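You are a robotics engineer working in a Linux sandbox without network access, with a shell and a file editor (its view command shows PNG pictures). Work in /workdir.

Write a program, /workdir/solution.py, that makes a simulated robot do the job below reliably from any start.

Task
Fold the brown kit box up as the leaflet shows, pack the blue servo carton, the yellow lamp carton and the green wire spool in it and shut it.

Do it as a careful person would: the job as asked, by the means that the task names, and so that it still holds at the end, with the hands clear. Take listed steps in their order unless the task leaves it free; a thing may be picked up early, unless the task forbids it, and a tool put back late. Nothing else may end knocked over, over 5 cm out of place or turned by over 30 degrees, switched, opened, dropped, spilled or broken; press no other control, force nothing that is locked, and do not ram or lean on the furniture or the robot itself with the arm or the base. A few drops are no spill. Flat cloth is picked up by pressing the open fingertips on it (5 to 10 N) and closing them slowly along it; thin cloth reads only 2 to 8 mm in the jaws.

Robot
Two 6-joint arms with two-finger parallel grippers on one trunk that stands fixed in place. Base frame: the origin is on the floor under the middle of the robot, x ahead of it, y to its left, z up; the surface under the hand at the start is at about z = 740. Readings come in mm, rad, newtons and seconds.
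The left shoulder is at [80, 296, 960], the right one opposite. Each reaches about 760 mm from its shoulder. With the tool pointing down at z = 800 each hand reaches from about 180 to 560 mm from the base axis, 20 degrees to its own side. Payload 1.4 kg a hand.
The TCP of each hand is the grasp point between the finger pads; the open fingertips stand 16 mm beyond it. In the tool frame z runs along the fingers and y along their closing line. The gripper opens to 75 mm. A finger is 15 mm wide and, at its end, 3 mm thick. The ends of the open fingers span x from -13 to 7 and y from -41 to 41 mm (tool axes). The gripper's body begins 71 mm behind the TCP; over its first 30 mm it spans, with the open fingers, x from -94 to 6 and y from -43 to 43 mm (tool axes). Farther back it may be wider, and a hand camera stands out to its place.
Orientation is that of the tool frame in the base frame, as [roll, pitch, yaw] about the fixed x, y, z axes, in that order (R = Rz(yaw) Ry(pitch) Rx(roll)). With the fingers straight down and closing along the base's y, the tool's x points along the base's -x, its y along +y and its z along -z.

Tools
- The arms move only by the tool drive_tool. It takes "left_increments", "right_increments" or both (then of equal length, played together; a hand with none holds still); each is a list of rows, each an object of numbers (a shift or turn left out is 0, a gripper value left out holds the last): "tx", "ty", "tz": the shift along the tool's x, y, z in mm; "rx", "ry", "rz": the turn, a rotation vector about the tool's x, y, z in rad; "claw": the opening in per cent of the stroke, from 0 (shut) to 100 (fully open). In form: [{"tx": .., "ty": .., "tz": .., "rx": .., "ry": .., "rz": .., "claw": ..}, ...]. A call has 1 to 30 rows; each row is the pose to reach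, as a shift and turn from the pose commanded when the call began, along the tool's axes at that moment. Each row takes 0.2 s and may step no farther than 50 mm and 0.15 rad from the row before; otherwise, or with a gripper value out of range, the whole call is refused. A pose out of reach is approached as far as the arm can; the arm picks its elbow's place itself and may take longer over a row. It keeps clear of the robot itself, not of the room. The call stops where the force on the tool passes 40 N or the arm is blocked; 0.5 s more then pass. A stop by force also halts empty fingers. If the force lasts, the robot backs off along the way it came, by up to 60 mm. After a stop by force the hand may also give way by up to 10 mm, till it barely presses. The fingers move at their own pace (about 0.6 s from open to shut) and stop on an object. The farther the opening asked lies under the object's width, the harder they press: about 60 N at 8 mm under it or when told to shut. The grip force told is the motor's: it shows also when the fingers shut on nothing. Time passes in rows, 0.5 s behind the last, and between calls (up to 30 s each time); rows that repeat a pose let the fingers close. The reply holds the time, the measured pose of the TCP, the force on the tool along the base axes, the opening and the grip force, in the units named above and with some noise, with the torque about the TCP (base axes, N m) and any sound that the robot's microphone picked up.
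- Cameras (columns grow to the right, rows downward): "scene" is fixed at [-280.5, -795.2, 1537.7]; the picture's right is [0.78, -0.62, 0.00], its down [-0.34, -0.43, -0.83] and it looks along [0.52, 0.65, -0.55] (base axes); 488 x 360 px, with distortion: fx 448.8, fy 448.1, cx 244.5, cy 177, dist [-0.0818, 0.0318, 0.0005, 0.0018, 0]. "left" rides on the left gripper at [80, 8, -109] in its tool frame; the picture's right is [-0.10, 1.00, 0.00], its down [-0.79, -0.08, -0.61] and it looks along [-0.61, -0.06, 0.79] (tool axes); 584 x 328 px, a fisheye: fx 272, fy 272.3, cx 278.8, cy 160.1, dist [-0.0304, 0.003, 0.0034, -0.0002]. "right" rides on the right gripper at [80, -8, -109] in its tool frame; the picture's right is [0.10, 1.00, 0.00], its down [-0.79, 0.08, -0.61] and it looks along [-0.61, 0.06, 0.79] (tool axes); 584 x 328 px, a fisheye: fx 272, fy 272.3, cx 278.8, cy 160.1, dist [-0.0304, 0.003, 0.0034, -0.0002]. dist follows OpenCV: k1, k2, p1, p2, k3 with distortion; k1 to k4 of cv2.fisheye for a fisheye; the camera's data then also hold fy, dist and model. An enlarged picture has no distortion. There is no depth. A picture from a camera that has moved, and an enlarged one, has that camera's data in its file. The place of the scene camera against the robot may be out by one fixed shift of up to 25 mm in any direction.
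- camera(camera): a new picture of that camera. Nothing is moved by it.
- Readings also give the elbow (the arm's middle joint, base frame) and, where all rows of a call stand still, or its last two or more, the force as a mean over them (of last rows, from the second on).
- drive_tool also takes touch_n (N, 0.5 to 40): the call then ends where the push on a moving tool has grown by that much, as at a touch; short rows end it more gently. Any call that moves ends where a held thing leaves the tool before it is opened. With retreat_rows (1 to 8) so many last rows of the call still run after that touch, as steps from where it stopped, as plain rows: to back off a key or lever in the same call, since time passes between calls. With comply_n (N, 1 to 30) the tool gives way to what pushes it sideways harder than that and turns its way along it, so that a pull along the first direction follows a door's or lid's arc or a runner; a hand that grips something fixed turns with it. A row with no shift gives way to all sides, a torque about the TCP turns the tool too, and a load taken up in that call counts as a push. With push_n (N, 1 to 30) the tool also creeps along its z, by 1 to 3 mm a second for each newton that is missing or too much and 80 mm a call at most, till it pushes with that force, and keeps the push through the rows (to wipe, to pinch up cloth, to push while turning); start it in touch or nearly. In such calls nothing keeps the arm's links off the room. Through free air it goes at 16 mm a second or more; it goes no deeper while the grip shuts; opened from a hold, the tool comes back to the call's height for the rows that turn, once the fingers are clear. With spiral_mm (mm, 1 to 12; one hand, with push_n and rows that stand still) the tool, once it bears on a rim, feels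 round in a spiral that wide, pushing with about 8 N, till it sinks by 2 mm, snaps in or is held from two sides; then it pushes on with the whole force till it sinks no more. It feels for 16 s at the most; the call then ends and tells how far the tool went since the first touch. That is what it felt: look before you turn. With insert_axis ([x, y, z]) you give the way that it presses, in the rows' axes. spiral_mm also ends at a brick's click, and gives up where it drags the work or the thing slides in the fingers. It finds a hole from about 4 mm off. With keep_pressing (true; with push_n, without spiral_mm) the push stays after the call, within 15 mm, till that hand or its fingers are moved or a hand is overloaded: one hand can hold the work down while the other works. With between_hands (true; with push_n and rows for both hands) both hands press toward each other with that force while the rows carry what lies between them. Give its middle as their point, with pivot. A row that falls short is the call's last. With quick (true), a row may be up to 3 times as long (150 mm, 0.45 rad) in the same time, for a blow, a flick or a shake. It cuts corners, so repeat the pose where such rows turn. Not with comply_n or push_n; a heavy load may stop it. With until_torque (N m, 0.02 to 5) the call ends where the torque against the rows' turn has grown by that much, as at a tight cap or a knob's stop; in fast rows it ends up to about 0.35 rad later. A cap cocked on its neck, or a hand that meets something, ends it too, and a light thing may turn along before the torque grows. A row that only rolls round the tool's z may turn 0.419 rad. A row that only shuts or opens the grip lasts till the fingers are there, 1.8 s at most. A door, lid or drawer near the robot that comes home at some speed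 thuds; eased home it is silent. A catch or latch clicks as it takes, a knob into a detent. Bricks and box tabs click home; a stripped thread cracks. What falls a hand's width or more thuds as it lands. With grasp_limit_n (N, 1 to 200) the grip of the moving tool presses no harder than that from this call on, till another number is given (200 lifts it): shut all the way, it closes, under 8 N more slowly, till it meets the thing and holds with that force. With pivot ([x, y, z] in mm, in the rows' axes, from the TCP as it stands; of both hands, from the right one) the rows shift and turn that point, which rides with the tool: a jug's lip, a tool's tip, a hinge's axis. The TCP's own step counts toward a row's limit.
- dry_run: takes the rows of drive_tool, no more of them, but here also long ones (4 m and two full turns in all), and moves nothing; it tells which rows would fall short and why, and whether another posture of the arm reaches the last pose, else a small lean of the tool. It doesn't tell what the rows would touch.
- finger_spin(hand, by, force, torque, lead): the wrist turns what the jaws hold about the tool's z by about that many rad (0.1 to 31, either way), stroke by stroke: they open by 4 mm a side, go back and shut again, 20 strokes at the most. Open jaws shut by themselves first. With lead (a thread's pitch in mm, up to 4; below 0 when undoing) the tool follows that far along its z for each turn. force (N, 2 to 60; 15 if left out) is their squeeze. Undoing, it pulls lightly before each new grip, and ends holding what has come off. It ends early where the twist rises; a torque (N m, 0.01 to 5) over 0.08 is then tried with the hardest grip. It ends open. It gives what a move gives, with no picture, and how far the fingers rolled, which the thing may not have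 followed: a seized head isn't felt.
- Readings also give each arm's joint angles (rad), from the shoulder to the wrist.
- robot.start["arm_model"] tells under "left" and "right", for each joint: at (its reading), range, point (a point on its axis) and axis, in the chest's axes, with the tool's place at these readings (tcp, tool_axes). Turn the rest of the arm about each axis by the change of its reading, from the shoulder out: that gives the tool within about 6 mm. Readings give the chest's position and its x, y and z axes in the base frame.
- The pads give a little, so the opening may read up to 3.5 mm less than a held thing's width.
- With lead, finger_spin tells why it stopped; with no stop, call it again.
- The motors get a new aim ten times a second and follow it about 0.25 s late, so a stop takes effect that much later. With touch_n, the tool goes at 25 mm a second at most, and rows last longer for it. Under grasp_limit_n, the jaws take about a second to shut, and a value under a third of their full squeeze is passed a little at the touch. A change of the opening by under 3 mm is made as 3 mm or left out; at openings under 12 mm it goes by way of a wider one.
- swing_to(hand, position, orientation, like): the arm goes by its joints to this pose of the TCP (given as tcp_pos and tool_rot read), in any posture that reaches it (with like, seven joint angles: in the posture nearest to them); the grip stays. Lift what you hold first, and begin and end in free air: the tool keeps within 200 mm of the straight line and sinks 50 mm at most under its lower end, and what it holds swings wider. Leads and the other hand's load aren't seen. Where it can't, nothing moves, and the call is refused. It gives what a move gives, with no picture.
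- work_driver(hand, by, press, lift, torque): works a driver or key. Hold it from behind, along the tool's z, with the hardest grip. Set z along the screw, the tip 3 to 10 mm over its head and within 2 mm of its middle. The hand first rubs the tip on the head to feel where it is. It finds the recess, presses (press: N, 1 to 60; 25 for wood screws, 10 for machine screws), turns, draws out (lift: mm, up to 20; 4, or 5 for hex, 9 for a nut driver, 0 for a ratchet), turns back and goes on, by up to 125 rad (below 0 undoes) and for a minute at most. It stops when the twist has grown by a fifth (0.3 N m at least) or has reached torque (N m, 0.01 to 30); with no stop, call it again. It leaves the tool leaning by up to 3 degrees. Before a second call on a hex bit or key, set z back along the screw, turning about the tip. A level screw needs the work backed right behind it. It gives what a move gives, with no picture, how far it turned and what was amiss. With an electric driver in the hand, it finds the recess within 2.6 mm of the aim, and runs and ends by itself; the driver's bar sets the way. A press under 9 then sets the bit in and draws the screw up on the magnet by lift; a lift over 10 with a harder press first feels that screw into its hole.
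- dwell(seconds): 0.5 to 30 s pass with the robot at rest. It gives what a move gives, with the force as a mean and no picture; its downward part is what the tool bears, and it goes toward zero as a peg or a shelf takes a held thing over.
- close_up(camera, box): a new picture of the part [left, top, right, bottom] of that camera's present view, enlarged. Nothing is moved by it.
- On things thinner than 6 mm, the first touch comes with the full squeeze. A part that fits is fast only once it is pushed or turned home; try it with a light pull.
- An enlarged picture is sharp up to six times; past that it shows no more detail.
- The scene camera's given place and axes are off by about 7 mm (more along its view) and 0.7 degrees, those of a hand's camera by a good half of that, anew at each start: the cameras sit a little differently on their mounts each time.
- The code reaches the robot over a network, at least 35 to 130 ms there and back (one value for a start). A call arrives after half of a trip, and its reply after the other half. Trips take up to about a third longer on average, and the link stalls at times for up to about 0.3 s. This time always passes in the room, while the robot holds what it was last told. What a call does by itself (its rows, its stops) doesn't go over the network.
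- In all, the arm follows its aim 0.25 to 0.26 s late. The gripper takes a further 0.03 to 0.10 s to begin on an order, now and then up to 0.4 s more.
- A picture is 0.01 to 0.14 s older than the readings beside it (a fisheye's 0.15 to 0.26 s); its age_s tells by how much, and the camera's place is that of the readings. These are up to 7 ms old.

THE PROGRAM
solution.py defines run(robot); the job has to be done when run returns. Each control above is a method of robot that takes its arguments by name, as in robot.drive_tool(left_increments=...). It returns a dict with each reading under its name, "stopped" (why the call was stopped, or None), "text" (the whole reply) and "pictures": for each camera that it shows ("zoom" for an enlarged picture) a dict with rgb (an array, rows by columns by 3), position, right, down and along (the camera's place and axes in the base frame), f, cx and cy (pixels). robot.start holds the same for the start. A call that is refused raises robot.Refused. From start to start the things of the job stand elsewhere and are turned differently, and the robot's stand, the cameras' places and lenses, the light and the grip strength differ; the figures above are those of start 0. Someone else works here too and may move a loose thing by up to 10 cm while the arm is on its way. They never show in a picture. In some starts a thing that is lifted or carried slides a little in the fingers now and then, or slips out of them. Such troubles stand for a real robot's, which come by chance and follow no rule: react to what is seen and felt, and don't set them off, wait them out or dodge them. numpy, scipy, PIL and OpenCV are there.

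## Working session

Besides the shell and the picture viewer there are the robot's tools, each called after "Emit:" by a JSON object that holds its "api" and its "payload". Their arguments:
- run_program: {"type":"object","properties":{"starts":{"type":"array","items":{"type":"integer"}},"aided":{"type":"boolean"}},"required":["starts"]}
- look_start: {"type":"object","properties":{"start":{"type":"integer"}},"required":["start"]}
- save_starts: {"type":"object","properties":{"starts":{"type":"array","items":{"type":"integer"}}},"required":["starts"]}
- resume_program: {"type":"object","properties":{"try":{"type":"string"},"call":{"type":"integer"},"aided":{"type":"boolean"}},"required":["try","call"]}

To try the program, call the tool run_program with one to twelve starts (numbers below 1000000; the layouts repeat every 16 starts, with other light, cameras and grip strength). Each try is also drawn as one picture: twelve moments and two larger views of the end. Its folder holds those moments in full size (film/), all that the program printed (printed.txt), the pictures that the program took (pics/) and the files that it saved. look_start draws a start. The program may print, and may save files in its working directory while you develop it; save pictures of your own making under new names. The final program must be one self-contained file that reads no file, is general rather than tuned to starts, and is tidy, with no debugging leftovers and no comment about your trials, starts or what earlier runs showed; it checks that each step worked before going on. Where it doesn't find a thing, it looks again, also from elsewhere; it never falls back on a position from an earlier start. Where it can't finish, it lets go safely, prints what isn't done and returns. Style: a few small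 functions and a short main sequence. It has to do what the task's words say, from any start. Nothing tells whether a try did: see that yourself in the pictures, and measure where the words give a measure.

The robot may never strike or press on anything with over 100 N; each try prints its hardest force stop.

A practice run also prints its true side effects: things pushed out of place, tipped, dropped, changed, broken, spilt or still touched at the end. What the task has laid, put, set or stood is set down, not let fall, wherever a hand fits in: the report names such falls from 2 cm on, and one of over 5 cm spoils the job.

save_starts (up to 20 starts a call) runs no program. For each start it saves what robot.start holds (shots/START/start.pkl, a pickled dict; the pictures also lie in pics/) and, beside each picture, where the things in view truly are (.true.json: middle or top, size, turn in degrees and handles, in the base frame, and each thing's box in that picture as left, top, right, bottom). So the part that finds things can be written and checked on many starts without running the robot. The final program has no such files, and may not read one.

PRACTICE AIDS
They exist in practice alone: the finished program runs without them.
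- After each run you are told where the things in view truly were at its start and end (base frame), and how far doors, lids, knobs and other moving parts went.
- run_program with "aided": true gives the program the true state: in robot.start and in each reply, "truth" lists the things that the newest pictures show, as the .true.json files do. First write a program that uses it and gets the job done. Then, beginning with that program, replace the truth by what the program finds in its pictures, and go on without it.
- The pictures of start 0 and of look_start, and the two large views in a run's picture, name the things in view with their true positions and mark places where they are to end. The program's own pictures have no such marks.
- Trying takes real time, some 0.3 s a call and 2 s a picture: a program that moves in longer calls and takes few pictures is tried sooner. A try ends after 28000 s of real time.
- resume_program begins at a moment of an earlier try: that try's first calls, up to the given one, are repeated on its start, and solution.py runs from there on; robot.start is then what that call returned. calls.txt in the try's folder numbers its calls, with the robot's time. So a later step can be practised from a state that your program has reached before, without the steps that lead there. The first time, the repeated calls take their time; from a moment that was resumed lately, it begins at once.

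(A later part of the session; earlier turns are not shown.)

```bash
cd /workdir/dev; cat p5_see.py
```

```text
# ---------------------------------------------------------------- views

def table_grey(rgb):
    """The colour cast of a camera, from the bright and dull parts of its picture."""
    pixels = rgb.reshape(-1, 3) + 1.0
    light = pixels.mean(1)
    grey = np.median(pixels[(light > np.median(light)) & (pixels[:, 0] < 1.35 * pixels[:, 2]) & (pixels.max(1) < 248)], 0)
    return grey / grey.mean()


def parts_with(mask, seeds):
    """The connected parts of a mask that hold a seed."""
    _, labels = cv2.connectedComponents(mask.astype(np.uint8))
    return np.isin(labels, labels[seeds & mask])


SHELF_BALLS = np.c_[(*grid((120, 70, 10), np.arange(-405, 406, 27), 845, 50),)]


class Sight:
    """A camera at a pose, and the part of its picture that the shelf and the balls of the arms leave clear."""

    def __init__(self, picture, camera, arms):
        self.picture, self.camera = picture, camera
        self.clear = np.pad(np.ones(np.subtract(picture["rgb"].shape[:2], 8), np.uint8), 4)
        balls = np.vstack([arms, SHELF_BALLS])
        centres = apply(inv(camera), balls[:, :3])
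        far = norm(centres, axis=1)
        circles = np.c_[project(picture, centres), 1.1 * picture["f"] * np.arcsin(np.minimum(balls[:, 3] / far, 1))]
        for x, y, radius in circles[(far > balls[:, 3] + 25) & (centres[:, 2] > 0.15 * far)].round().astype(int).tolist():
            cv2.circle(self.clear, (x, y), radius, 0, -1)

    def pixels(self, points):
        return project(self.picture, apply(inv(self.camera), points))

    def read(self, image, points):
        """The image's values at points in the room; zero where these do not show."""
        local = apply(inv(self.camera), points)
        x, y = np.moveaxis(np.clip(project(self.picture, local) + 0.5, 0, np.subtract(image.shape[::-1], 1)).astype(int), -1, 0)
        return image[y, x] * self.clear[y, x] * (local[..., 2] > 0.5 * norm(local, axis=-1))

    def shows(self, points):
        return self.read(self.clear, points) > 0


class View(Sight):
    """A picture, sorted by colours."""

    def __init__(self, picture, camera, arms, grey):
        super().__init__(picture, camera, arms)
        red, green, blue = cv2.split(cv2.GaussianBlur((picture["rgb"] / grey).astype(np.float32), (0, 0), 0.7) + 3)
        self.light, self.warmth = (red + green + blue) / 3, red - blue
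        warm, lush, lit = np.log(red / blue), np.log(green / red), self.light > 22
        yellowish = lit & (warm > 0.13) & (abs(red - green - 0.2 * self.warmth) < 0.15 * self.warmth + 1)
        self.colours = {"brown": lit & (warm > 0.17) & (lush < -0.24 * warm) & (lush > -0.55 * warm),
                        "yellow": parts_with(yellowish, (warm > 0.9) & (lush > -0.2 * warm)),
                        "blue": lit & (warm < -0.17) & (blue > 1.05 * green),
                        "green": lit & (lush > 0.24) & (green > 1.08 * blue),
                        "white": (self.light > 0.5 * np.percentile(self.light, 88)) & (abs(warm) < 0.17) & (lush < 0.045)}
        self.card = cv2.GaussianBlur(self.colours["brown"] - 1.0 * self.colours["white"], (0, 0), 1.5)


def search(rig, score, around, spread, count):
    """The pose on the table that scores best, by trials spread about a pose and then ever closer round the best ones."""
    x = rig.random.uniform(-1, 1, (count, 3)) * spread
    for share in 1.5 / count ** (1 / 3) * 0.55 ** np.arange(7):
        best = x[np.argsort(-score(around @ level(*x.T)))[:30]]
        x = np.vstack([best, *(best + rig.random.normal(0, share, (15, *best.shape)) * spread)])
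    return around @ level(*best[0])


def locate(rig, views, points, weights, around, spread):
    """Where a thing stands whose points of weight 1 are brown and those of weight -1 white; None if it does not show."""
    def score(poses):
        return sum(view.read(view.card, apply(poses, points)) for view in views) @ weights

    pose = search(rig, score, around, spread, int(np.clip(np.prod(spread) / 2000, 1000, 1.2e6 / len(points))))
    seen = sum(view.shows(apply(pose, points)) for view in views) @ abs(weights)
    return pose if seen > 0.2 * abs(weights).sum() and score(pose) > 0.45 * seen else None


# ---------------------------------------------------------------- seeing the box

def edge_samples():
    """Points along all the panels' outlines: the panel's number, the point and the outline's direction in its frame."""
    rows = [(k, a + t * (b - a), unit(b - a)) for k, outline in enumerate(OUTLINES.values())
            for a, b in zip(outline, np.roll(outline, -1, 0)) for t in np.arange(3, norm(b - a) - 1, 6) / norm(b - a)]
    return map(np.array, zip(*rows))


def hangs_on(panel, crease):
    return panel is not None and (panel == crease or hangs_on(PANELS[panel][0], crease))


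EDGE_PANEL, EDGE_POINT, EDGE_WAY = edge_samples()
HANGS_ON = np.array([[hangs_on(panel, crease) for crease in CREASES] for panel in PANELS])
STENCILS = np.array([cv2.fillPoly(np.zeros((220, 280), np.uint8), [(outline[:, :2] + 110).round().astype(int)], 1)
                     for outline in OUTLINES.values()])
POSE_DOUBT, CAMERA_DOUBT, UNSEEN, FLAT = (3.0, 3.0, 1.0), (1.0, 1.0, 1.0, 0.3, 0.3, 0.3), 15.0, 7.0


def surface(box, step):
    """Points spread over all the box's panels, in its own frame."""
    points = []
    for name, stencil in zip(PANELS, STENCILS):
        y, x = step * np.array(np.nonzero(stencil[5::step, 5::step])) - 105
        points.append(apply(inv(box.pose) @ box.frame(name), np.c_[x, y, 0 * x]))
    return np.vstack(points)


def locate_box(rig, views, box, spread):
    points = surface(box, 21)
    return locate(rig, views, points, np.ones(len(points)), box.pose, spread)


def first_hit(frames, eye, points):
    """The panel that each ray from the eye through the points meets first, or -1, and how far behind its point."""
    local = inv(frames)
    origin, rays = apply(local, eye)[:, None], unit(points - eye) @ np.swapaxes(local[:, :3, :3], 1, 2)
    far = -origin[..., 2] / (rays[..., 2] + 1e-9)
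    x, y = np.moveaxis(np.clip(origin[..., :2] + far[..., None] * rays[..., :2] + 110.5, 0, (279, 219)).astype(int), -1, 0)
    far = np.where((far > 0) & (STENCILS[np.arange(len(frames))[:, None], y, x] > 0), far, np.inf)
    return np.where(far.min(0) < np.inf, far.argmin(0), -1), far.min(0) - norm(points - eye, axis=-1)


def visible_edges(sight, box):
    """The box's edges that show: their panels, points, directions across them, a pixel's size there, whether card
    lies behind, and how far they shift with the box's pose, its creases and the camera's pose."""
    frames, eye = np.array([*box.frames.values()]), sight.camera[:3, 3]
    own = frames[EDGE_PANEL]
    points, along = ((own[:, :3, :3] @ v[..., None])[..., 0] for v in (EDGE_POINT, EDGE_WAY))
    normal, ray = own[:, :3, 2], points + own[:, :3, 3] - eye
    outward = np.cross(along, normal)
    points = eye + ray - CARD / 2 * normal * np.sign(dot(normal, ray) * dot(outward, ray))[:, None]
    across, size = unit(np.cross(along, ray)), norm(ray, axis=1) / sight.picture["f"]
    across *= np.sign(dot(across, outward))[:, None]
    inner, depth = first_hit(frames, eye, points - across * (2.5 * size + CARD / 2 * abs(dot(across, normal)))[:, None])
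    outer, behind = first_hit(frames, eye, points + across * (2.5 * size + 1)[:, None])
    contrast = (outer < 0) | (behind * abs(dot(unit(ray), frames[outer, :3, 2])) > 7)
    seen = ((inner == EDGE_PANEL) | (depth > 8)) & contrast & sight.shows(points) & (abs(dot(along, unit(ray))) < 0.93)
    points, across = points[seen], across[seen]

    def turning(pivots, axes):
        return np.radians(np.einsum("npk,pk->np", np.cross(points[:, None] - pivots, across[:, None]), axes))

    shift = np.c_[across @ box.pose[:3, :2], turning(box.pose[None, :3, 3], Z[None]),
                  turning(frames[1:, :3, 3], -frames[1:, :3, 1]) * HANGS_ON[EDGE_PANEL[seen]],
                  -across @ sight.camera[:3, :3], -turning(eye[None], sight.camera[:3, :3].T)]
    return EDGE_PANEL[seen], points, across, size[seen], outer[seen] >= 0, shift


def edge_noise(size, on_card):
    return 0.4 + size * (0.4 + 0.5 * on_card)


def edge_offsets(view, points, across, size, on_card, spread):
    """How far across from each point the picture shows an edge, or nan; the spread tells how far off it may be."""
    reach = np.ceil(min(30, 2 + 2.5 * np.max(spread / size, initial=0)))
    steps = np.arange(-reach, reach + 0.1, 0.5) * size[:, None]
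    pixels = view.pixels(points[:, None] + steps[..., None] * across[:, None])
    light, warmth = sample(view.light, pixels), sample(view.warmth, pixels)
    fall = np.where(on_card[:, None], abs(light[:, :-4] - light[:, 4:]), warmth[:, :-4] - warmth[:, 4:])
    a, b, c, steps = fall[:, :-2], fall[:, 1:-1], fall[:, 2:], steps[:, 3:-3]
    strength = b / (np.minimum(light[:, :-6], light[:, 6:]) + 10) / (1 + on_card[:, None])
    merit = (b >= a) * (b > c) * (strength > 0.055) * np.sqrt(strength.clip(0, 0.25)) * np.exp(-0.5 * (steps / spread[:, None]) ** 2)
    best = np.arange(len(points)), merit.argmax(1)
    offsets = steps[best] + size / 4 * ((a - c) / np.minimum(a - 2 * b + c, -1e-6))[best]
    return np.where(merit[best] > 0.01, offsets, np.nan)


class Fit(NamedTuple):
    """A box fitted to a picture, with the camera's pose, the covariance that is left, and each panel's edge points that match and miss."""
    box: Box
    camera: np.ndarray
    covariance: np.ndarray
    matches: np.ndarray
    misses: np.ndarray

    @property
    def merit(self):
        return sum(self.matches - 0.6 * self.misses)

    def beats(self, count, ratio):
        return sum(self.matches) > max(count, ratio * sum(self.misses))

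    @property
    def good(self):
        return self.beats(40, 1.2)


def fit_box(view, box, doubt, used=np.ones(len(PANELS), bool), shares=(0.7, 0.45, 0.25, 0.12, 0.06, 0.03, 0)):
    """Fit the box's pose, its creases and the camera's pose to the edges in a view. The doubt tells how far off
    each of them may be, in mm and degrees, and the shares how much of that each round searches."""
    view, camera, x = copy(view), view.camera, 0 * doubt
    for share in shares:
        view.camera, fitted = camera @ exp6(np.r_[x[-6:-3], np.radians(x[-3:])]), box.changed(x[:-6])
        panels, points, across, size, on_card, shift = visible_edges(view, fitted)
        noise, vague = edge_noise(size, on_card), share * norm(shift * doubt, axis=1)
        offsets = edge_offsets(view, points, across, size, on_card, np.hypot(vague, 2 * noise))
        wanted, step = np.nan_to_num(offsets), 0 * x
        for scale in (1, 0.5, 0.3, 0.3):
            weights = (np.isfinite(offsets) & used[panels]) / (np.hypot(noise, scale * vague) ** 2 + (wanted - shift @ step) ** 2) / 3
            information = shift.T @ (weights[:, None] * shift) + np.diag(doubt ** -2.0)
            step = np.linalg.solve(information, shift.T @ (weights * wanted) - x / doubt ** 2)
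        x = x + step
    matched = abs(offsets - shift @ step) < 1.2 * noise
    return Fit(box.changed(x[:-6]), camera @ exp6(np.r_[x[-6:-3], np.radians(x[-3:])]), inv(information),
               *(np.bincount(panels[some], minlength=len(PANELS)) for some in (matched, ~matched)))


def doubts(rig):
    """How far off the box's pose, its creases and a camera's pose may be. While a crease is in doubt, so is the pose."""
    creases = np.maximum([rig.doubt[name] * (name not in rig.locked) for name in CREASES], 1.0)
    return np.r_[np.array(POSE_DOUBT) * (3 if creases.max() > 10 else 1), creases, CAMERA_DOUBT]


def agreement(view, box):
    """How well the box's edges lie on those of the picture."""
    _, points, across, size, on_card, _ = visible_edges(view, box)
    near = 1.5 * edge_noise(size, on_card)
    return np.where(abs(edge_offsets(view, points, across, size, on_card, near)) < near, 1, -0.6).sum()


def best_fit(view, box, doubt):
    """Fit the box; a crease that may be far off is first left out of it, then tried at all its angles."""
    view, vague, angles = copy(view), doubt[3:-6] > 10, np.arange(-54, 109, 3.0)
    first = fit_box(view, box, doubt, ~HANGS_ON[:, vague].any(1))
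    if not vague.any():
        return first
    view.camera, found = first.camera, first.box
    for name in np.array(CREASES)[vague]:
        scores = [agreement(view, found.folded({name: angle})) - min(abs(angle - box.angles[name]) / 5, 5) for angle in angles]
        found = found.folded({name: angles[np.argmax(scores)]})
    return max(fit_box(view, found, doubt, shares=(0.3, 0.15, 0.07, 0.03, 0)), fit_box(view, box, doubt), key=lambda fit: fit.merit)


def make_out(rig, view, box, slack=1):
    """The best fit of a box to a view, where it was or else where it has got to; the slack widens the doubt of its pose."""
    fit = best_fit(view, box, np.r_[slack * doubts(rig)[:3], doubts(rig)[3:]])
    for enough, spread in ((4, (120, 120, 40)), (1, (200, 200, 120))):
        pose = None if fit.beats(40, enough) else locate_box(rig, [view], box, spread)
        moved = fit if pose is None else best_fit(view, box.at(pose), np.r_[9, 9, 3, doubts(rig)[3:]])
        fit = moved if moved.beats(40, 1.5) and moved.merit > fit.merit + 15 else fit
    return fit


def doubts_left(rig, fit):
    """How far off each crease may still be after a fit."""
    amiss = (fit.misses > 1.5 * fit.matches + 4)[1:] & [abs(rig.box.angles[name]) > FLAT for name in CREASES]
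    unproven = (doubts(rig)[3:-6] > 10) & (fit.matches @ HANGS_ON < np.maximum(8, 1.5 * fit.misses @ HANGS_ON))
    return dict(zip(CREASES, np.where(amiss | unproven, UNSEEN, np.sqrt(np.diag(fit.covariance)[3:-6]))))


def observe(hand):
    """Look from where the hand is and correct what is known of the box, if the view shows it well; gives the fit."""
    rig, view = hand.rig, hand.view()
    fit = make_out(rig, view, rig.box)
    log_view(hand, view, fit)
    if fit.good:
        rig.doubt = doubts_left(rig, fit)
        rig.box = fit.box.folded({name: rig.box.angles[name] for name in CREASES if rig.doubt[name] > 10} | rig.locked)
        rig.things |= {item: rig.things[item]._replace(pose=rig.box.pose @ pose) for item, pose in rig.packed.items()}
    return fit


def unmoved(hand):
    """Look whether the box still stands where it did; someone may have moved it."""
    planned, fit = hand.rig.box.pose, observe(hand)
    off = log6(inv(planned) @ hand.rig.box.pose)
    return norm(off[:2]) < 15 and abs(off[5]) < 0.09 and sum(fit.misses) < 1.2 * sum(fit.matches) + 25


def confirm(hand):
    if not unmoved(hand):
        raise Trouble("the box is not where it was")


def information(sight, box):
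    """How much a view would tell of the box's pose, its creases and the camera's pose."""
    *_, size, on_card, shift = visible_edges(sight, box)
    shift = shift / (edge_noise(size, on_card) * (2 + on_card))[:, None]
    return shift.T @ shift


def viewpoints(hand, targets, near, far, margin):
    """Free poses from which the hand's camera looks at one of the targets, and their joint angles."""
    random, count = hand.rig.random, 1200
    targets = random.choice(targets, count)
    turns = rot(random.normal(size=(count, 3)), random.uniform(0, 35, count)) @ hand.pointing(targets, *random.uniform((-15, -120), (55, 120), (count, 2)).T)[:, :3, :3]
    poses = frame(targets, turns) @ frame(-apply(hand.mount, np.outer(random.uniform(near, far, count), (0, -0.28, 0.96))))
    q, room = hand.chain.solve(poses)
    poses = poses[(room > 0.15) & (q[:, 2] < 2.4)]
    poses = poses[np.minimum(hand.clearance(poses, hand.width, hand.rig.box), gap(hand.chain.balls(poses, hand.width), hand.other.balls()) - 25) > margin]
    return poses, hand.chain.solve(poses)[0]


def face(hand, names, elsewhere):
    """Go where the box's pose and the named creases show best, if wanted away from where the hand is."""
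    rig, chosen = hand.rig, [0, 1, 2, *(3 + CREASES.index(name) for name in names)]

    def doubt_left(pose):
        left = np.diag(inv(information(hand.sight(pose), rig.box) + np.diag(doubts(rig) ** -2.0)))
        return left[chosen].sum() ** 0.5

    poses, q = viewpoints(hand, [apply(rig.box.frame(name), np.mean(BOUNDS[name], 0)) for name in ("base", *names)], 190, 340, 25)
    way = abs(q - hand.chain.solve(hand.goal)[0]).max(-1)
    options = [(doubt_left(poses[n]) + 0.4 * way[n], n) for n in np.flatnonzero(way > 0.3 * elsewhere)[:50]]
    if options:
        hand.travel(poses[min(options)[1]])


def inspect(hand, *names):
    """Look at the box from the best places until its pose and the named creases are known well."""
    rig = hand.rig
    for attempt in range(6):
        if attempt:
            hand = hand.other if attempt % 2 == 0 else hand
            hand.other.park()
            rig.doubt.update({name: UNSEEN + 4 * attempt for name in names if rig.doubt[name] > 7})
        face(hand, names, attempt > 0)
        if observe(hand).good and all(rig.doubt[name] < 4.5 + 0.5 * attempt for name in names):
            return
    raise Trouble("the box cannot be made out")


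def tell_apart(hand, *states):
    """Which of these sets of angles the box shows best, looking from several places if that is not plain."""
    rig, merits = hand.rig, np.zeros(len(states))
    rig.doubt = {name: 6 if name in states[0] else 3 for name in CREASES}
    for attempt in range(5):
        face(hand, [*states[0]][:3], attempt > 0)
        view = hand.view()
        fits = [make_out(rig, view, rig.box.folded(state), 3) for state in states]
        log_view(hand, view, max(fits, key=lambda fit: fit.merit))
        if any(fit.beats(40, 2.5) for fit in fits):
            merits += [fit.merit for fit in fits]
            rig.box = fits[merits.argmax()].box
        print('  apart', merits)
        if merits.max() - np.sort(merits)[-2] > 40 - 6 * attempt:
            break
    if not merits.any():
        raise Trouble("the box cannot be made out")
    return states[merits.argmax()]


def review(hand, angles):
    """Note the angles that a move should have left, and look how they are."""
    rig = hand.rig
    rig.box = rig.box.folded(angles | rig.locked)
    rig.doubt = {name: UNSEEN if name in angles else max(rig.doubt[name], 3) for name in CREASES}
    inspect(hand, *angles)
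```

```bash
cd /workdir/dev; sed -n 1,270p p6_fold.py
```

```text
# ---------------------------------------------------------------- sharing out the work and placing the box for it

DOWN = rot(Y, 180)
TIP = np.array([-1.0, 0.0, TIP_Z])
HOLD = -17.0 * Z
SIDES, RAISED = ("right side", "left side"), 21
EARS = ("left back ear", "right front ear", "right back ear", "left front ear")
STATIONS = {"right side": (410, -60, 155), "left side": (380, -60, 150), "left back ear": (400, -60, 148), "right front ear": (400, -60, 148),
            "right back ear": (400, -40, 210), "left front ear": (400, -40, 210), "inner wall": (400, -40, 180), "back wall": (400, -10, 180),
            "right lid wing": (425, 30, 52), "left lid wing": (425, -30, 128), "lid flap": (420, -30, 108), "lid": (410, -20, 175)}
STRIDE = np.array([20.0, 25.0, 8.0])
PLACES = np.stack(grid(np.arange(260, 501, 20), np.arange(-450, 451, 25), np.arange(-80, 257, 8)), -1)


class Plan(NamedTuple):
    """Which hand does a piece of work, by which of its paths, and by which path the other hand holds the box."""
    merit: float = -np.inf
    hand: Hand = None
    path: int = 0
    hold: int = 0


def leanings(tilts):
    """Turns of the tool in which the fingers lean from straight down in all directions."""
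    tilt, heading, roll = grid(tilts, np.arange(0, 360, 30), np.arange(0, 360, 30))
    keep = (tilt > 0) | (heading == 0)
    return (rot(rot(Z, heading) @ X, tilt) @ rot(Z, roll) @ DOWN)[keep]


def holding(rig, low=(-60, -55), high=(60, 55)):
    """The work of a hand that holds the base down somewhere in this part of it."""
    spots = np.c_[rig.random.uniform(low, high, (2000, 2)), np.full(2000, CARD)]
    holds = frame(spots, rig.random.choice(leanings((0, 10, 20, 29)), len(spots))) @ frame(-TIP)

    def stages_for(box):
        return [Stage(box, box.pose @ frame(70 * Z) @ holds), Stage(box, box.pose @ frame(2 * Z) @ holds, 0, HOLD)]

    return Work(stages_for, ["base", "table"], 2 + 2 * holds[:, 2, 2] + rig.random.uniform(0, 0.2, len(spots)))


def pair_up(hand, stages, paths, ease, cost, hold, best):
    """The best plan so far, or a better one in which a hand takes one of these paths while the other holds the box."""
    holds = hold.stages_for(stages[0].box)
    holds[1] = holds[1]._replace(box=stages[-2].box)
    helps, steady = hand.other.shortlist(holds, hold.touched, hold.cost, margin=12)
    theirs = np.concatenate([hand.other.chain.balls(stage.pose[helps], stage.width) for stage in holds[1::3]], 1)
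    for n, own in list(zip(paths, ease))[::1 + len(paths) // 40]:
        if not len(helps) or own - cost[n] < best.merit + 0.05:
            break
        balls = np.array([hand.chain.balls(stage.pose[n], stage.width) for stage in stages])
        joint = np.minimum(np.minimum(steady, own), (gap(balls[:, None], theirs).min(0) - 20) / 25)
        merit = np.where(joint > 0, joint - (1 - steady) / 4 - hold.cost[helps] - cost[n], -np.inf)
        best = Plan(merit.max(), hand, n, helps[merit.argmax()]) if merit.max() > best.merit else best
    return best


def share_out(rig, stages, work, hold=None, least=-np.inf):
    """The best plan for a piece of work, with more than the least merit; it is 1 where all is easy. With none, it names no hand."""
    best = Plan(least)
    for hand in rig.hands:
        paths, ease = hand.shortlist(stages, work.touched, work.cost, best.merit)
        if len(paths):
            best = pair_up(hand, stages, paths, ease, work.cost, hold, best) if hold else Plan(ease[0] - work.cost[paths[0]], hand, paths[0])
    return best


def place_of(box):
    return np.r_[box.pose[:2, 3], (yaw_of(box.pose) + 90) % 360 - 90]


def room_at(rig, places):
    """How far the box would be from each other thing and from tipping off the table at these places (x, y, yaw), and how far it would hang over."""
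    box, poses = rig.box.at(np.eye(4)), level(*np.moveaxis(places, -1, 0), TABLE_Z)
    frames = np.array([*box.frames.values()])[EDGE_PANEL[::4]]
    rim = (frames[:, :3, :3] @ EDGE_POINT[::4, :, None])[..., 0] + frames[:, :3, 3]
    points = apply(poses, np.c_[rim[:, :2], rim[:, 2].clip(11)])
    cores = [Block(pose, np.add(low, 10), np.subtract(high, 10)) for name, (pose, low, high) in rig.things.items() if name not in ("table", *rig.packed)]
    footing = rig.inland(apply(poses, (-40 * Y, 60 * Y))).min(-1, keepdims=True) - 25
    return np.concatenate([distances(cores, points).min(-2) - 10, footing], -1), (-rig.inland(points[..., rim[:, 2] < 8, :])).max(-1).clip(0)


def passable(rig, places, margin=14):
    """Whether at these places the box keeps clear of each thing, or at least is no nearer to it than now."""
    return (room_at(rig, places)[0] > np.minimum(margin, room_at(rig, place_of(rig.box))[0] + margin / 2 - 9)).all(-1)


def ways_to(rig, goals):
    """The ways on which the box can slide to free places, each in small steps from its goal back."""
    start = place_of(rig.box)
    stops = np.vstack([rig.random.normal(start, np.outer(np.linspace(0.5, 3, 1000), STRIDE)), PLACES])
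    places = np.vstack([goals, start, *(some[passable(rig, some)] for some in np.array_split(stops, 60))])
    tree = KDTree(places / STRIDE)
    before = dijkstra(tree.sparse_distance_matrix(tree, 1.45), indices=len(goals), return_predecessors=True)[1]

    def way_from(n):
        return [places[n], *way_from(before[n])] if before[n] >= 0 else []

    return [way for way in map(way_from, range(len(goals))) if way]


def legs(rig, way):
    """The ends of the straight legs that a way can be cut down to."""
    ends = [place_of(rig.box)]
    while way:
        n = np.r_[passable(rig, np.linspace(ends[-1], way, 24), 8).all(0)[:-1], True].argmax()
        ends, way = [*ends, way[n]], way[:n]
    return ends[1:]


def better_way(rig, work, hold, station, merit):
    """The way to a place near the station where a piece of work has more than this merit; empty if there is no such place."""
    offsets = rig.random.normal(0, (45, 70, 20), (900, 3)) * np.linspace(0, 2, 900)[:, None]
    room, overhang = room_at(rig, station + offsets)
    order = np.argsort(norm(offsets / (250, 350, 130), axis=1) + overhang / 800 + (50 - room.min(1)).clip(0) / 120)
    stages, best = work.stages_for(rig.box), []
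    for judged, way in enumerate(ways_to(rig, station + offsets[order[room[order].min(1) > 14]])[:200]):
        pose = level(*way[0], TABLE_Z)
        moved = [stage._replace(box=stage.box.at(pose), pose=pose @ inv(rig.box.pose) @ stage.pose) for stage in stages]
        plan = share_out(rig, moved, work, hold, merit)
        gain = plan.merit - (len(legs(rig, way)) - 1) / 8 if plan.hand else -np.inf
        if gain > merit:
            best, merit = way, gain + 0.1
        if best and merit > 0.5 - judged / 80:
            break
    return best


def without_items(rig):
    bare = copy(rig)
    bare.things = {name: block for name, block in rig.things.items() if name not in ITEMS}
    return bare


def arrange(rig, work, hold, panel):
    """Plan a piece of work on a panel. Where the box stands badly for it, it is slid toward the panel's station, if need be
    after items have been put out of its way; failing that, the station's mirror image is tried."""
    x, y, yaw = STATIONS[" ".join({"left": "right", "right": "left"}.get(word, word) for word in panel.split())]
    stations = sorted(np.array([STATIONS[panel], (x, -y, 180 - yaw)]), key=lambda station: abs(station[2] - place_of(rig.box)[2]))
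    slid, cleared = 0 if max(rig.box.angles[name] for name in SIDES) > 45 else 3, 0
    while stations:
        plan = share_out(rig, work.stages_for(rig.box), work, hold)
        poor, least = plan.merit < (-0.3 if not slid else -9), max(plan.merit + 0.3, -1.5 - cleared / 2 - (len(stations) == 1))
        way = better_way(rig, work, hold, stations[0], least) if poor and slid < 3 else []
        print('  plan', where(rig.box.pose), round(plan.merit, 2), plan.hand and plan.hand.side, 'way', np.round(legs(rig, way)).tolist() or None)
        if way:
            slid += 1
            all(slide(rig, place) for place in legs(rig, way))
        elif plan.hand:
            return plan
        else:
            way = better_way(without_items(rig), work, hold, stations[0], least) if slid < 3 else []
            swept = apply(level(*np.transpose([*way, place_of(rig.box)]), TABLE_Z), surface(rig.box, 25))
            if cleared < 4 and (way or slid > 2 or len(stations) == 1) and clear_from(rig, swept.reshape(-1, 3)):
                cleared += 1
            else:
                stations.pop(0)
    raise Trouble("the work is out of reach")


def take_place(rig, work, plan):
    """The hand goes to its first stage and looks; gives its path as the box then stands."""
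    first = work.path(rig.box, plan.path)[0]
    plan.hand.travel(first.pose, first.width)
    confirm(plan.hand)
    return work.path(rig.box, plan.path)


def take_over(rig, work, plan):
    """One hand works alone; gives that hand and its path."""
    plan.hand.other.park()
    return plan.hand, take_place(rig, work, plan)


def take_places(rig, work, hold, panel):
    """One hand holds the box down and the other goes to its first stage; gives that hand, its path and the rest of the holder's."""
    plan = arrange(rig, work, hold, panel)
    hand, helper = plan.hand, plan.hand.other
    if gap(hand.balls(), helper.balls(np.array([stage.pose for stage in hold.path(rig.box, plan.hold)[:2]]))).min() < 40:
        hand.park()
    above, on, *rest = take_place(rig, hold, Plan(0, helper, plan.hold))
    helper.drive(helper.plan(above.pose) + helper.plan(frame(12 * Z) @ on.pose) + helper.plan(frame(-2 * Z) @ on.pose, step=8)
                 + helper.plan(helper.goal, force=HOLD, point=TIP))
    if apply(helper.pose(), TIP)[2] > apply(on.pose, TIP)[2] + 5:
        print('  high', apply(inv(rig.box.pose) @ helper.pose(), TIP), apply(inv(rig.box.pose) @ on.pose, TIP), (inv(rig.box.pose) @ on.pose)[:3, :3].T.round(2).tolist())
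        raise Trouble("the holding hand came down on something")
    print('  hold', helper.side, apply(inv(rig.box.pose) @ helper.pose(), (6, 0, TIP_Z)), (inv(rig.box.pose) @ helper.pose())[:3, 2].round(2).tolist())
    first, *stages = take_place(rig, work, plan)
    hand.move(first.pose)
    print('  work', hand.side, (inv(rig.box.pose) @ stages[0].pose)[:3, [0, 2, 3]].T.round(2).tolist())
    return hand, stages, rest


def leave(hand, *poses):
    """Take the working hand away by these poses, then the holding one."""
    helper = hand.other
    hand.drive([row for pose in poses for row in hand.plan(pose)], others=helper.plan(helper.goal, force=HOLD, point=TIP))
    helper.move(helper.goal, frame(70 * Z) @ helper.goal)


# ---------------------------------------------------------------- moves of one hand

def set_of(peak):
    """The angle that a crease springs back to."""
    return 0.6 * np.maximum(peak - 13, 0)


def low_corner(turns):
    """The tool's x of the fingertips' lower corner."""
    return -1 - 7 * np.sign(turns[..., 2, 0].round(3))


def pry(rig, name):
    """One finger holds the card down, the other takes a flap's edge, and the hand tilts."""
    print('PRY', name)
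    tabs = name == "inner wall"
    edge = apply(inv(Box(rig.box.pose).frame(name)) @ rig.box.frame(name), (BOUNDS[name][1][0] - 3 * tabs, 0, -CARD / 2))
    back, press, flat = min(70.5 - edge[0], 32), -19 * Z, edge[2] < 1.5
    wide, narrow = 75, edge[0] + back
    along, lean, side, tilt = grid(np.linspace(-1, 1, 7) * (20 if tabs else 58), np.arange(-36, 37, 6), (1, -1), (42, 35, 28, 21))
    turns = rot(X, lean) @ rot(Z, 90 * side) @ DOWN

    def tips(width):
        return np.c_[low_corner(turns), side * (width / 2 + 1.5), 0 * side + TIP_Z]

    def poses(box, width, slope, height=0):
        inner = frame((-back, 0, CARD / 2 + height) + np.multiply.outer(along, Y), rot(-Y, slope) @ turns)
        return Box(box.pose).frame(name) @ inner @ frame(-tips(width))

    def stages_for(box):
        return [Stage(box, poses(box, wide, -2, max(edge[2], 0) + 45), wide), Stage(box, poses(box, wide, -2), wide, press),
                Stage(box.folded({name: 60}), poses(box, narrow, tilt), wide)]

    lying = ["table", name, *(panel for panel in PANELS if rig.box.frame(panel)[2, 2] > 0.7)]
    work = Work(stages_for, lying, abs(lean) / 70 + (abs(lean) - 20).clip(0) / 8 + abs(along) / 400 + (42 - tilt) / 50)
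    plan = arrange(rig, work, None, name if name in SIDES else "inner wall")
    hand, (above, on, _) = take_over(rig, work, plan)
    box, n, grip = rig.box, plan.path, 12 if flat else 8
    tip = tips(narrow)[n]
    between = tip * (1, 0.5 if flat else 0.8, 1)
    print('  along', along[n], 'lean', lean[n], 'side', side[n], 'tilt', tilt[n])
    rows = hand.plan(above.pose) + hand.plan(frame(8 * Z) @ on.pose) + hand.plan(on.pose, step=8)
    rows += hand.plan(on.pose, force=press, point=between) + hand.plan(poses(box, narrow, -2)[n], narrow, press, between)
    if hand.drive(rows + hand.plan(hand.goal, 0, press, between)[-1:] * 2, grip):
        trace(hand, 'squeezed')
        hand.move(poses(box, narrow - 4, tilt)[n], force=press, point=tip, step=35, grip=grip)
        trace(hand, 'tilted')
    rows = hand.plan(hand.goal @ frame((tips(narrow - 4) - tips(wide))[n]), wide, press / 4, tip)
    hand.drive(rows + hand.plan(poses(box, wide, tilt / 2, 25)[n]) + hand.plan(poses(box, wide, -2, 75)[n], step=30))
    crease = "wall top" if tabs else name
    review(hand, {crease: box.angles[crease] + 9})


def finger_points(opening):
    """Points on the fingers' outer edges, in the tool frame."""
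    z = np.arange(TIP_Z, -45, -3)
    x, y = np.interp(z, *FINGER_SLOPE) + 1.8 * (z > 15), 0.95 + np.interp(z, *FINGER_THICKNESS)
    return np.vstack([np.c_[a + 0 * z, s * (b + opening / 2), z] for a, b in ((FINGER_EDGE_X, y), (x, y / 2 + 1.5)) for s in (1, -1)])


def carrying(rig, name, peak=0, shift=np.zeros(3)):
    """The work of pinching a side and turning it to a peak angle, or of sliding the box by it by a shift (x, y, yaw)."""
    (low, high), random, rest, count = BOUNDS[name], rig.random, rig.box.angles[name], 4000
    tips = random.uniform((8, low[1] + 10, 0), (high[0] - 10, high[1] - 10, 0), (count, 3))
    least, most = (87, 89) if rig.locked else (min(rest, 89), min(rest + 48, 91))
    lean, hold = random.uniform((-60, least), (60, most), (count, 2)).T
    grips = frame(tips, rot(Z, lean) @ rot(Y, -90) @ rot(Z, random.choice((90, 270), count))) @ frame(-TIP)
    short = np.radians(hold - rest)
    around = frame(np.c_[high[0] * (np.cos(short) - 1), 0 * short, np.minimum(10 - high[0] * np.sin(short), 0)]) @ grips
```

```bash
cd /workdir/dev; sed -n 271,540p p6_fold.py
```

```text
    keep = apply(rig.box.frame(name, hold) @ around, finger_points(44))[..., 2].min(1) > TABLE_Z + 0.5
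    hold, grips, around = hold[keep], grips[keep], around[keep]

    def stages_for(box):
        states = [box.at(level(*(place_of(box) + share * shift), TABLE_Z)) for share in np.linspace(0, 1, 4)]
        held = [(state, np.maximum(hold, peak * share)) for state, share in zip(states, (0, 0.7, 0.85, 1))] + [(states[-1], hold)]
        first, last, left = box.frame(name, hold), states[-1].frame(name, hold), states[-1].folded({name: hold.mean()})
        ways = [(frame(up * Z), frame(back * X)) for up, back in ((40, 28), (0, 28), (0, 0))]
        return [*(Stage(box, up @ first @ back @ around, 44) for up, back in ways),
                *(Stage(state.folded({name: angle.mean()}), state.frame(name, angle) @ grips, CARD) for state, angle in held),
                *(Stage(left, up @ last @ back @ grips, 36) for up, back in ways[::-1])]

    cost = abs(lean) / 150 + tips[:, 0] / 200 + (tips[:, 0] - 29).clip(0) / 10
    return Work(stages_for, [name, "table"], cost[keep] + (hold - rest) / 100)


def carry(rig, name, work, plan, rest):
    """Do a work of carrying, after which the side should rest at this angle."""
    hand, (above, near, around, *held, opened, clear, away) = take_over(rig, work, plan)
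    hand.move(above.pose, near.pose, around.pose)
    hand.drive(linger(hand.plan(around.pose, 20), 1) + hand.plan(held[0].pose, 0, step=12) + hand.plan(held[0].pose, 0)[-1:] * 3)
    trace(hand, f'pinched {name} {apply(inv(truth(rig).frame(name)) @ held[0].pose, TIP)} {(inv(rig.box.pose) @ held[0].pose)[:3, 2].round(2).tolist()}')
    done = hand.move(*(stage.pose for stage in held), force=-3 * Z)
    trace(hand, 'carried')
    if not done:
        rig.doubt[name] = UNSEEN
        raise Trouble("the box cannot be carried by its side")
    hand.drive(linger(hand.plan(opened.pose, opened.width), 2) + hand.plan(clear.pose) + hand.plan(away.pose))
    rig.box = away.box.folded(rig.locked)
    review(hand, {} if rig.locked else {name: rest})


def slide(rig, place):
    """Take the box by a raised side and slide it to a place, in as many goes as that needs; False if no hand can."""
    for _ in range(6):
        way = place - place_of(rig.box)
        for share in np.array([1, 0.5, 0.3]) / np.ceil(abs(way[2]) / 70 + 0.01):
            works = [(name, carrying(rig, name, shift=share * way)) for name in SIDES if rig.box.angles[name] > 45]
            plan, name, work = max(((share_out(rig, work.stages_for(rig.box), work), name, work) for name, work in works), key=lambda option: option[0].merit)
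            if plan.merit > 0:
                break
        if not plan.hand:
            return False
        print('SLIDE', (share * way).round(), name, plan.hand.side, round(plan.merit, 2))
        carry(rig, name, work, plan, rig.box.angles[name])
        if share > 0.9 or norm((place - place_of(rig.box)) * (1, 1, 2)) < 14:
            break
    return True


def turn_up(rig, name):
    """Pinch a side that has been pried up and turn it past upright."""
    print('TURN', name)
    work = carrying(rig, name, 115)
    carry(rig, name, work, arrange(rig, work, None, name), 53)


def ease_of_turning(rig, name):
    """The merit of turning a side up where the box stands, once it has been pried."""
    pried = copy(rig)
    pried.box = rig.box if rig.box.angles[name] > RAISED else rig.box.folded({name: 30})
    work = carrying(pried, name, 115)
    return share_out(rig, work.stages_for(pried.box), work).merit


# ---------------------------------------------------------------- moves of two hands

FRONT = ("front wall", "wall top", "inner wall")
LOCKED = dict.fromkeys((*FRONT, *SIDES, "right front ear", "left front ear"), 89.5)
SPRUNG = [{**dict.fromkeys(LOCKED, 86), **dict(zip(FRONT, angles))} for angles in ((52, 45, 62), (52, 48, 35), (52, 48, 8), (15, 42, 15))]


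def from_above(stages):
    """The stages, led by two in which the hand comes down to the first."""
    box, poses, width, _ = stages[0]
    return [Stage(box, frame(height * Z) @ poses, width) for height in (55, 10)] + stages


def bend(hand, stages, most, hold=HOLD, share=0.7, slack=np.inf):
    """Follow the stages against the card's spring, adding force up to the most where the hand falls short; False if it gets stuck.

    The other hand presses down and holds against the push."""
    helper, extra = hand.other, np.zeros(3)
    anchor = apply(helper.pose(), TIP)
    for _, pose, width, force in stages:
        for _ in range(2):
            rows = hand.plan(frame((apply(helper.pose(), TIP) - anchor) * (1, 1, 0)) @ pose, width, force + extra, TIP, step=15)
            against = helper.plan(helper.goal, force=hold - (force + extra) * (share, share, 0), point=TIP)
            if not hand.drive(rows, others=against) and "held thing" not in (hand.rig.reply["stopped"] or ""):
                return False
            lag = apply(hand.goal, TIP) - apply(hand.pose(), TIP)
            trace(hand, f'{force @ rig_axes(hand)} {extra @ rig_axes(hand)} lag{lag @ rig_axes(hand)} {(apply(helper.pose(), TIP) - anchor) @ rig_axes(hand)}')
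            extra = extra + 0.5 * hand.shortfall(TIP)
            extra *= min(1, most / (norm(extra) + 1e-9))
            if norm(lag) < 6 or norm(extra) > 0.99 * most:
                break
        if hand.opening() > width + 4.5:
            hand.drive(linger(hand.plan(hand.goal, width, force + extra, TIP), 3))
        if norm(lag) > slack or hand.opening() > width + 4.5:
            return False
    return True


def touching(box, name, spots, turns):
    """Poses with these turns in which the shut fingers, their tip led toward spots (x, y, 0) of a panel, first touch its outer face.

    Also gives by how much their shaft, 10 mm or more above the tip, meets the panel before the tip does."""
    panel, (low, high) = box.frame(name), BOUNDS[name]
    fingers = (finger_points(0) - TIP) @ np.swapaxes(turns, -1, -2)
    local = spots[:, None] + fingers @ panel[:3, :3]
    depth = np.where(((local[..., :2] > low[:2] - 4) & (local[..., :2] < high[:2] + 4)).all(-1), local[..., 2], -50)
    back = depth.max(-1).clip(0)
    poses = frame(apply(panel, spots - np.multiply.outer(back + CARD / 2, Z)), turns) @ frame(-TIP)
    return poses, np.where(fingers[..., 2] > 10, depth, -50).max(-1) - np.where(fingers[..., 2] < 5, depth, -50).max(-1)


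def push(rig, name, peak, touch, spring, cost):
    """Push a panel round to a peak angle with the shut fingers, hold it there and let it come back.

    The touch gives the fingers' poses for a state of the box, the spring the card's force for an angle and a strain."""
    rest = rig.box.angles[name]

    def stages_for(box):
        angles = (rest - 20, *np.linspace(rest + 20, peak - 12, int((peak - rest) / 25)), peak)
        return from_above([Stage(box.folded({name: max(angle, rest)}), touch(box.folded({name: angle})), 0,
                                 box.frame(name, angle)[:3, 2] * spring(angle, max(angle - max(rest, set_of(angle)), 0))) for angle in angles])

    hand, stages, _ = take_places(rig, Work(stages_for, [name, PANELS[name][0]], cost - cost.min()), holding(rig), name)
    back = [pose for box, pose, *_ in stages[1:] if box.angles[name] > 50][::-1] if bend(hand, stages, 3) else [hand.goal]
    rig.ask("dwell", seconds=6 if peak > 120 else 0.5)
    trace(hand, 'held')
    leave(hand, *back, frame(60 * Z) @ back[-1])
    ears = {ear: -35 for ear in EARS if PANELS[ear][0] == name and rig.box.angles[ear] < 20}
    review(hand, {**{side: 88 for side in SIDES if side == PANELS[name][0]}, name: 90, **ears})


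def push_side(rig, name, peak):
    print('PUSH', name, peak)
    turns, inward = leanings((0, 10, 20, 30)), Box(np.eye(4)).frame(name, 90)[:3, 2]
    push(rig, name, peak, lambda box: touching(box, name, np.tile(36 * X, (len(turns), 1)), box.pose[:3, :3] @ turns)[0],
         lambda angle, strain: 0.1 * strain + 0.78 * max(angle - 136, 0), 2 * norm(turns[:, :, 2] - unit(inward - 2.5 * Z), axis=1))


def push_ear(rig, name):
    """The hand turns along with the ear, so that the fingers touch it with their tip alone."""
    print('PUSH', name)
    turns, (far, height, follow) = rig.random.choice(leanings((0, 10, 20, 30)), 9000), rig.random.uniform((40, -6, 0), (46, 8, 0.9), (9000, 3)).T
    spots = np.c_[far, height * np.sign(rig.box.frame(name)[2, 1]), 0 * far]

    def touch(box):
        return touching(box, name, spots, rot(-box.frame(name)[:3, 1], follow * (box.angles[name] - 80)) @ box.pose[:3, :3] @ turns)

    cost, side = (height + 6) / 100 + follow / 5, [rig.box.blocks()[PANELS[name][0]]]
    for angle in np.linspace(rig.box.angles[name], 160, 6):
        poses, overhang = touch(rig.box.folded({name: angle}))
        cost += (overhang + 1).clip(0) / 14 + (4 - distances(side, apply(poses, finger_points(0))).min((1, 2))).clip(0) / 5
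    turns, spots, follow, cost = (each[np.argsort(cost)[:2000]] for each in (turns, spots, follow, cost))
    push(rig, name, 162, lambda box: touch(box)[0], lambda angle, strain: 0.03 * strain, cost)


def twist(rig, name, peak):
    """Pinch a wing or the flap, turn it round its crease to a peak angle, and hold it there."""
    print('TWIST', name, peak)
    (low, high), random = BOUNDS[name], rig.random
    tips, lean = random.uniform((12, low[1], 0), (high[0], high[1], 0), (9000, 3)), random.uniform(-125, 125, 9000)
    grips = frame(tips, rot(Z, lean) @ rot(Y, -90) @ rot(Z, random.choice((90, 270), 9000))) @ frame(-TIP)
    outline = OUTLINES[name][:, :2].astype(np.float32)
    inside = np.array([[cv2.pointPolygonTest(outline, p[:2], True) for p in apply(grip, (TIP, TIP - 14 * Z, TIP - 42 * Z))] for grip in grips])
    grips = grips[(inside[:, 0] > 10) & (inside[:, 1] > 5) & (inside[:, 2] < 0) & (grips[:, :3, 2] @ rig.box.frame(name)[2, :3] < 0.3)]
    fingers = apply(inv(rig.box.frame("lid")) @ rig.box.frame(name, peak) @ grips, finger_points(CARD))
    cramped = (CARD / 2 + 3 - np.where(fingers[..., 0] < BOUNDS["lid"][1][0], fingers[..., 2], 50).min(1)).clip(0)
    last, planned = max(set_of(peak) + 7, rig.box.angles[name]), min(peak - 16, 138)

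    def stages_for(box):
        rest = box.angles[name]
        steps = [(rest, 50, 45), (rest, 0, 45), *((a, 0, 0) for a in np.linspace(rest, planned, 5)), (last, 0, 25), (last, 55, 25)]
        return [Stage(box.folded({name: angle}), box.frame(name, angle) @ grips @ frame(-back * Z), width) for angle, back, width in steps]

    flap = ["lid flap"] * bool(rig.box.angles["lid flap"] < 40)
    work = Work(stages_for, [name, "back wall", "lid", *flap], cramped / 4)
    hand, (around, pinched, *_, opened, away), _ = take_places(rig, work, holding(rig, (-50, -55), (50, 10)), name)
    grip = inv(pinched.box.frame(name)) @ pinched.pose
    hand.drive(hand.plan(around.pose) + hand.plan(pinched.pose, 15) + hand.plan(pinched.pose, 0)[-1:] * 3)
    trace(hand, f'pinched {apply(grip, TIP)} {grip[:3, 2]} {apply(inv(truth(rig).frame(name)) @ hand.pose(), TIP)}')
    hand.move(*(rig.box.frame(name, angle) @ grip for angle in np.linspace(rig.box.angles[name], peak, 8)))
    rig.ask("dwell", seconds=6 if peak > 130 else 0.5)
    trace(hand, 'held')
    hand.move(*(rig.box.frame(name, angle) @ grip for angle in np.linspace(peak, last, 4)))
    hand.drive(linger(hand.plan(opened.pose, opened.width), 2))
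    leave(hand, away.pose)
    review(hand, {**dict.fromkeys(flap, 5), "lid": rig.box.angles["lid"], name: last})


# Creases of the front wall, the wall top and the inner wall; where the leading fingertip is, from the front wall's crease
# toward the lid and upward; the fingers' tilt and opening; the push toward the lid and upward.
RAISE = (((0, 26, 2), (-112, 7), 42, 0, (0, 0)), ((0, 26, 2), (-84, 8), 42, 0, (0, 0)),
         ((2, 50, 6), (-58, 9), 42, 0, (1, 0.5)), ((20, 42, 6), (-51, 27), 46, 0, (2, 1.2)),
         ((38, 42, 6), (-39, 43), 50, 0, (2.4, 1.4)), ((54, 44, 7), (-22, 62), 54, 46, (1.6, 0.4)),
         ((64, 46, 8), (-3, 77), 55, 46, (1.5, 0.8)), ((76, 50, 9), (12, 75), 54, 44, (1.7, -1)),
         ((85, 54, 9), (20, 70), 52, 42, (2.5, -2)), ((90, 54, 9), (25, 67), 50, 41, (3.5, -3)), ((90, 54, 9), (26, 65), 48, 40, (3.5, -5)))
WRAP = (((89, 64, 14), (29, 59), 42, 39, (2.5, -7)), ((89, 92, 17), (30, 46), 31, 38, (1.5, -8)),
        ((89, 98, 26), (33, 36), 17, 37, (0, -9)), ((89, 98, 36), (33, 29), 8, 36, (-1, -9)),
        ((89, 98, 48), (30, 23), 3, 32, (0, -9)), ((89, 95, 64), (23, 17), 0, 25, (0, -9)),
        ((90, 82, 83), (16, 14), 0, 17, (0, -6)), ((90, 80, 100), (3, 12), 0, 0, (0, -3)))


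def squeeze(hand, pose):
    """Pinch the inner wall to the front wall, then ease the grip while pressing down, till the tabs click."""
    for lower in range(4):
        hand.drive(linger(hand.plan(frame(-lower * Z) @ pose, 0), 8))
        trace(hand, f'squeezed')
        if hand.opening() < 11:
            break
        hand.drive(linger(hand.plan(frame(-(lower + 1) * Z) @ pose, hand.opening() + 12), 3))
    for grip, down in ((13, 18), (13, 26), (17, 29), (10, 26), (7, 18)):
        if not hand.rig.clicks:
            hand.drive(linger(hand.plan(pose, 0, -down * Z, TIP), 10), grip)
            trace(hand, f'eased {grip}')


def roll_front(rig):
    """Push the front wall up, roll its top over the ears and squeeze the inner wall down till its tabs click."""
    print('ROLL')
    along, lean, side = grid((-15, 0, 15), np.arange(-32, 33, 4), (1, -1))

    def stages_for(box):
        stages = []
        for angles, (y, z), tilt, width, force in RAISE + WRAP:
            turns = rot(X, tilt) @ rot(Y, lean) @ rot(Z, 90 + 90 * side) @ DOWN
            tips = np.c_[low_corner(turns), -side * (width / 2 + 3 * (sum(angles) < 170)), 0 * side + TIP_Z]
            poses = box.pose @ frame((0, y - 81.5, z) + np.multiply.outer(along, X), turns) @ frame(-tips)
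            stages.append(Stage(box.folded(dict(zip(FRONT, angles))), poses, width, box.pose[:3, :3] @ (0, *force)))
        return from_above(stages)

    work = Work(stages_for, ["table", *FRONT, "right front ear", "left front ear"], abs(lean) / 30 + abs(along) / 100)
    hand, stages, _ = take_places(rig, work, holding(rig), "inner wall")
    if bend(hand, stages[:len(RAISE) + 2], 4, slack=22) and bend(hand, stages[len(RAISE) + 2:-1], 9):
        squeeze(hand, stages[-1].pose)
    hand.drive(linger(hand.plan(hand.goal, max(hand.opening() + 8, 30)), 2))
    leave(hand, frame(90 * Z) @ hand.goal)
    rig.locked, rig.box = {}, rig.box.folded(SPRUNG[1])
    if tell_apart(hand, LOCKED, *SPRUNG) is LOCKED:
        rig.locked = LOCKED
    else:
        rig.clicks = 0
    review(hand, {name: rig.box.angles[name] for name in SIDES})


def seat_front(rig):
    """Press on the wall top, so that the tabs go all the way home."""
    print('SEAT')
    turns = leanings((0, 10))
    spots = np.c_[rig.random.uniform(-30, 30, len(turns)), np.tile((-77.5, 51), (len(turns), 1))]

    def stages_for(box):
        return from_above([Stage(box, box.pose @ frame(spots, turns) @ frame(-TIP), 0, -20 * Z)])

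    work = Work(stages_for, FRONT, 3 * (1 + turns[:, 2, 2]) + abs(turns[:, 1, 1]))
    hand, (above, near, on) = take_over(rig, work, arrange(rig, work, None, "inner wall"))
    hand.move(above.pose, near.pose)
    hand.drive(hand.plan(on.pose, step=8) + linger(hand.plan(frame(-2 * Z) @ on.pose, force=on.force, point=TIP), 5))
    trace(hand, 'seated')
    hand.move(on.pose, above.pose)
    review(hand, {name: rig.box.angles[name] for name in EARS if "back" in name})
```

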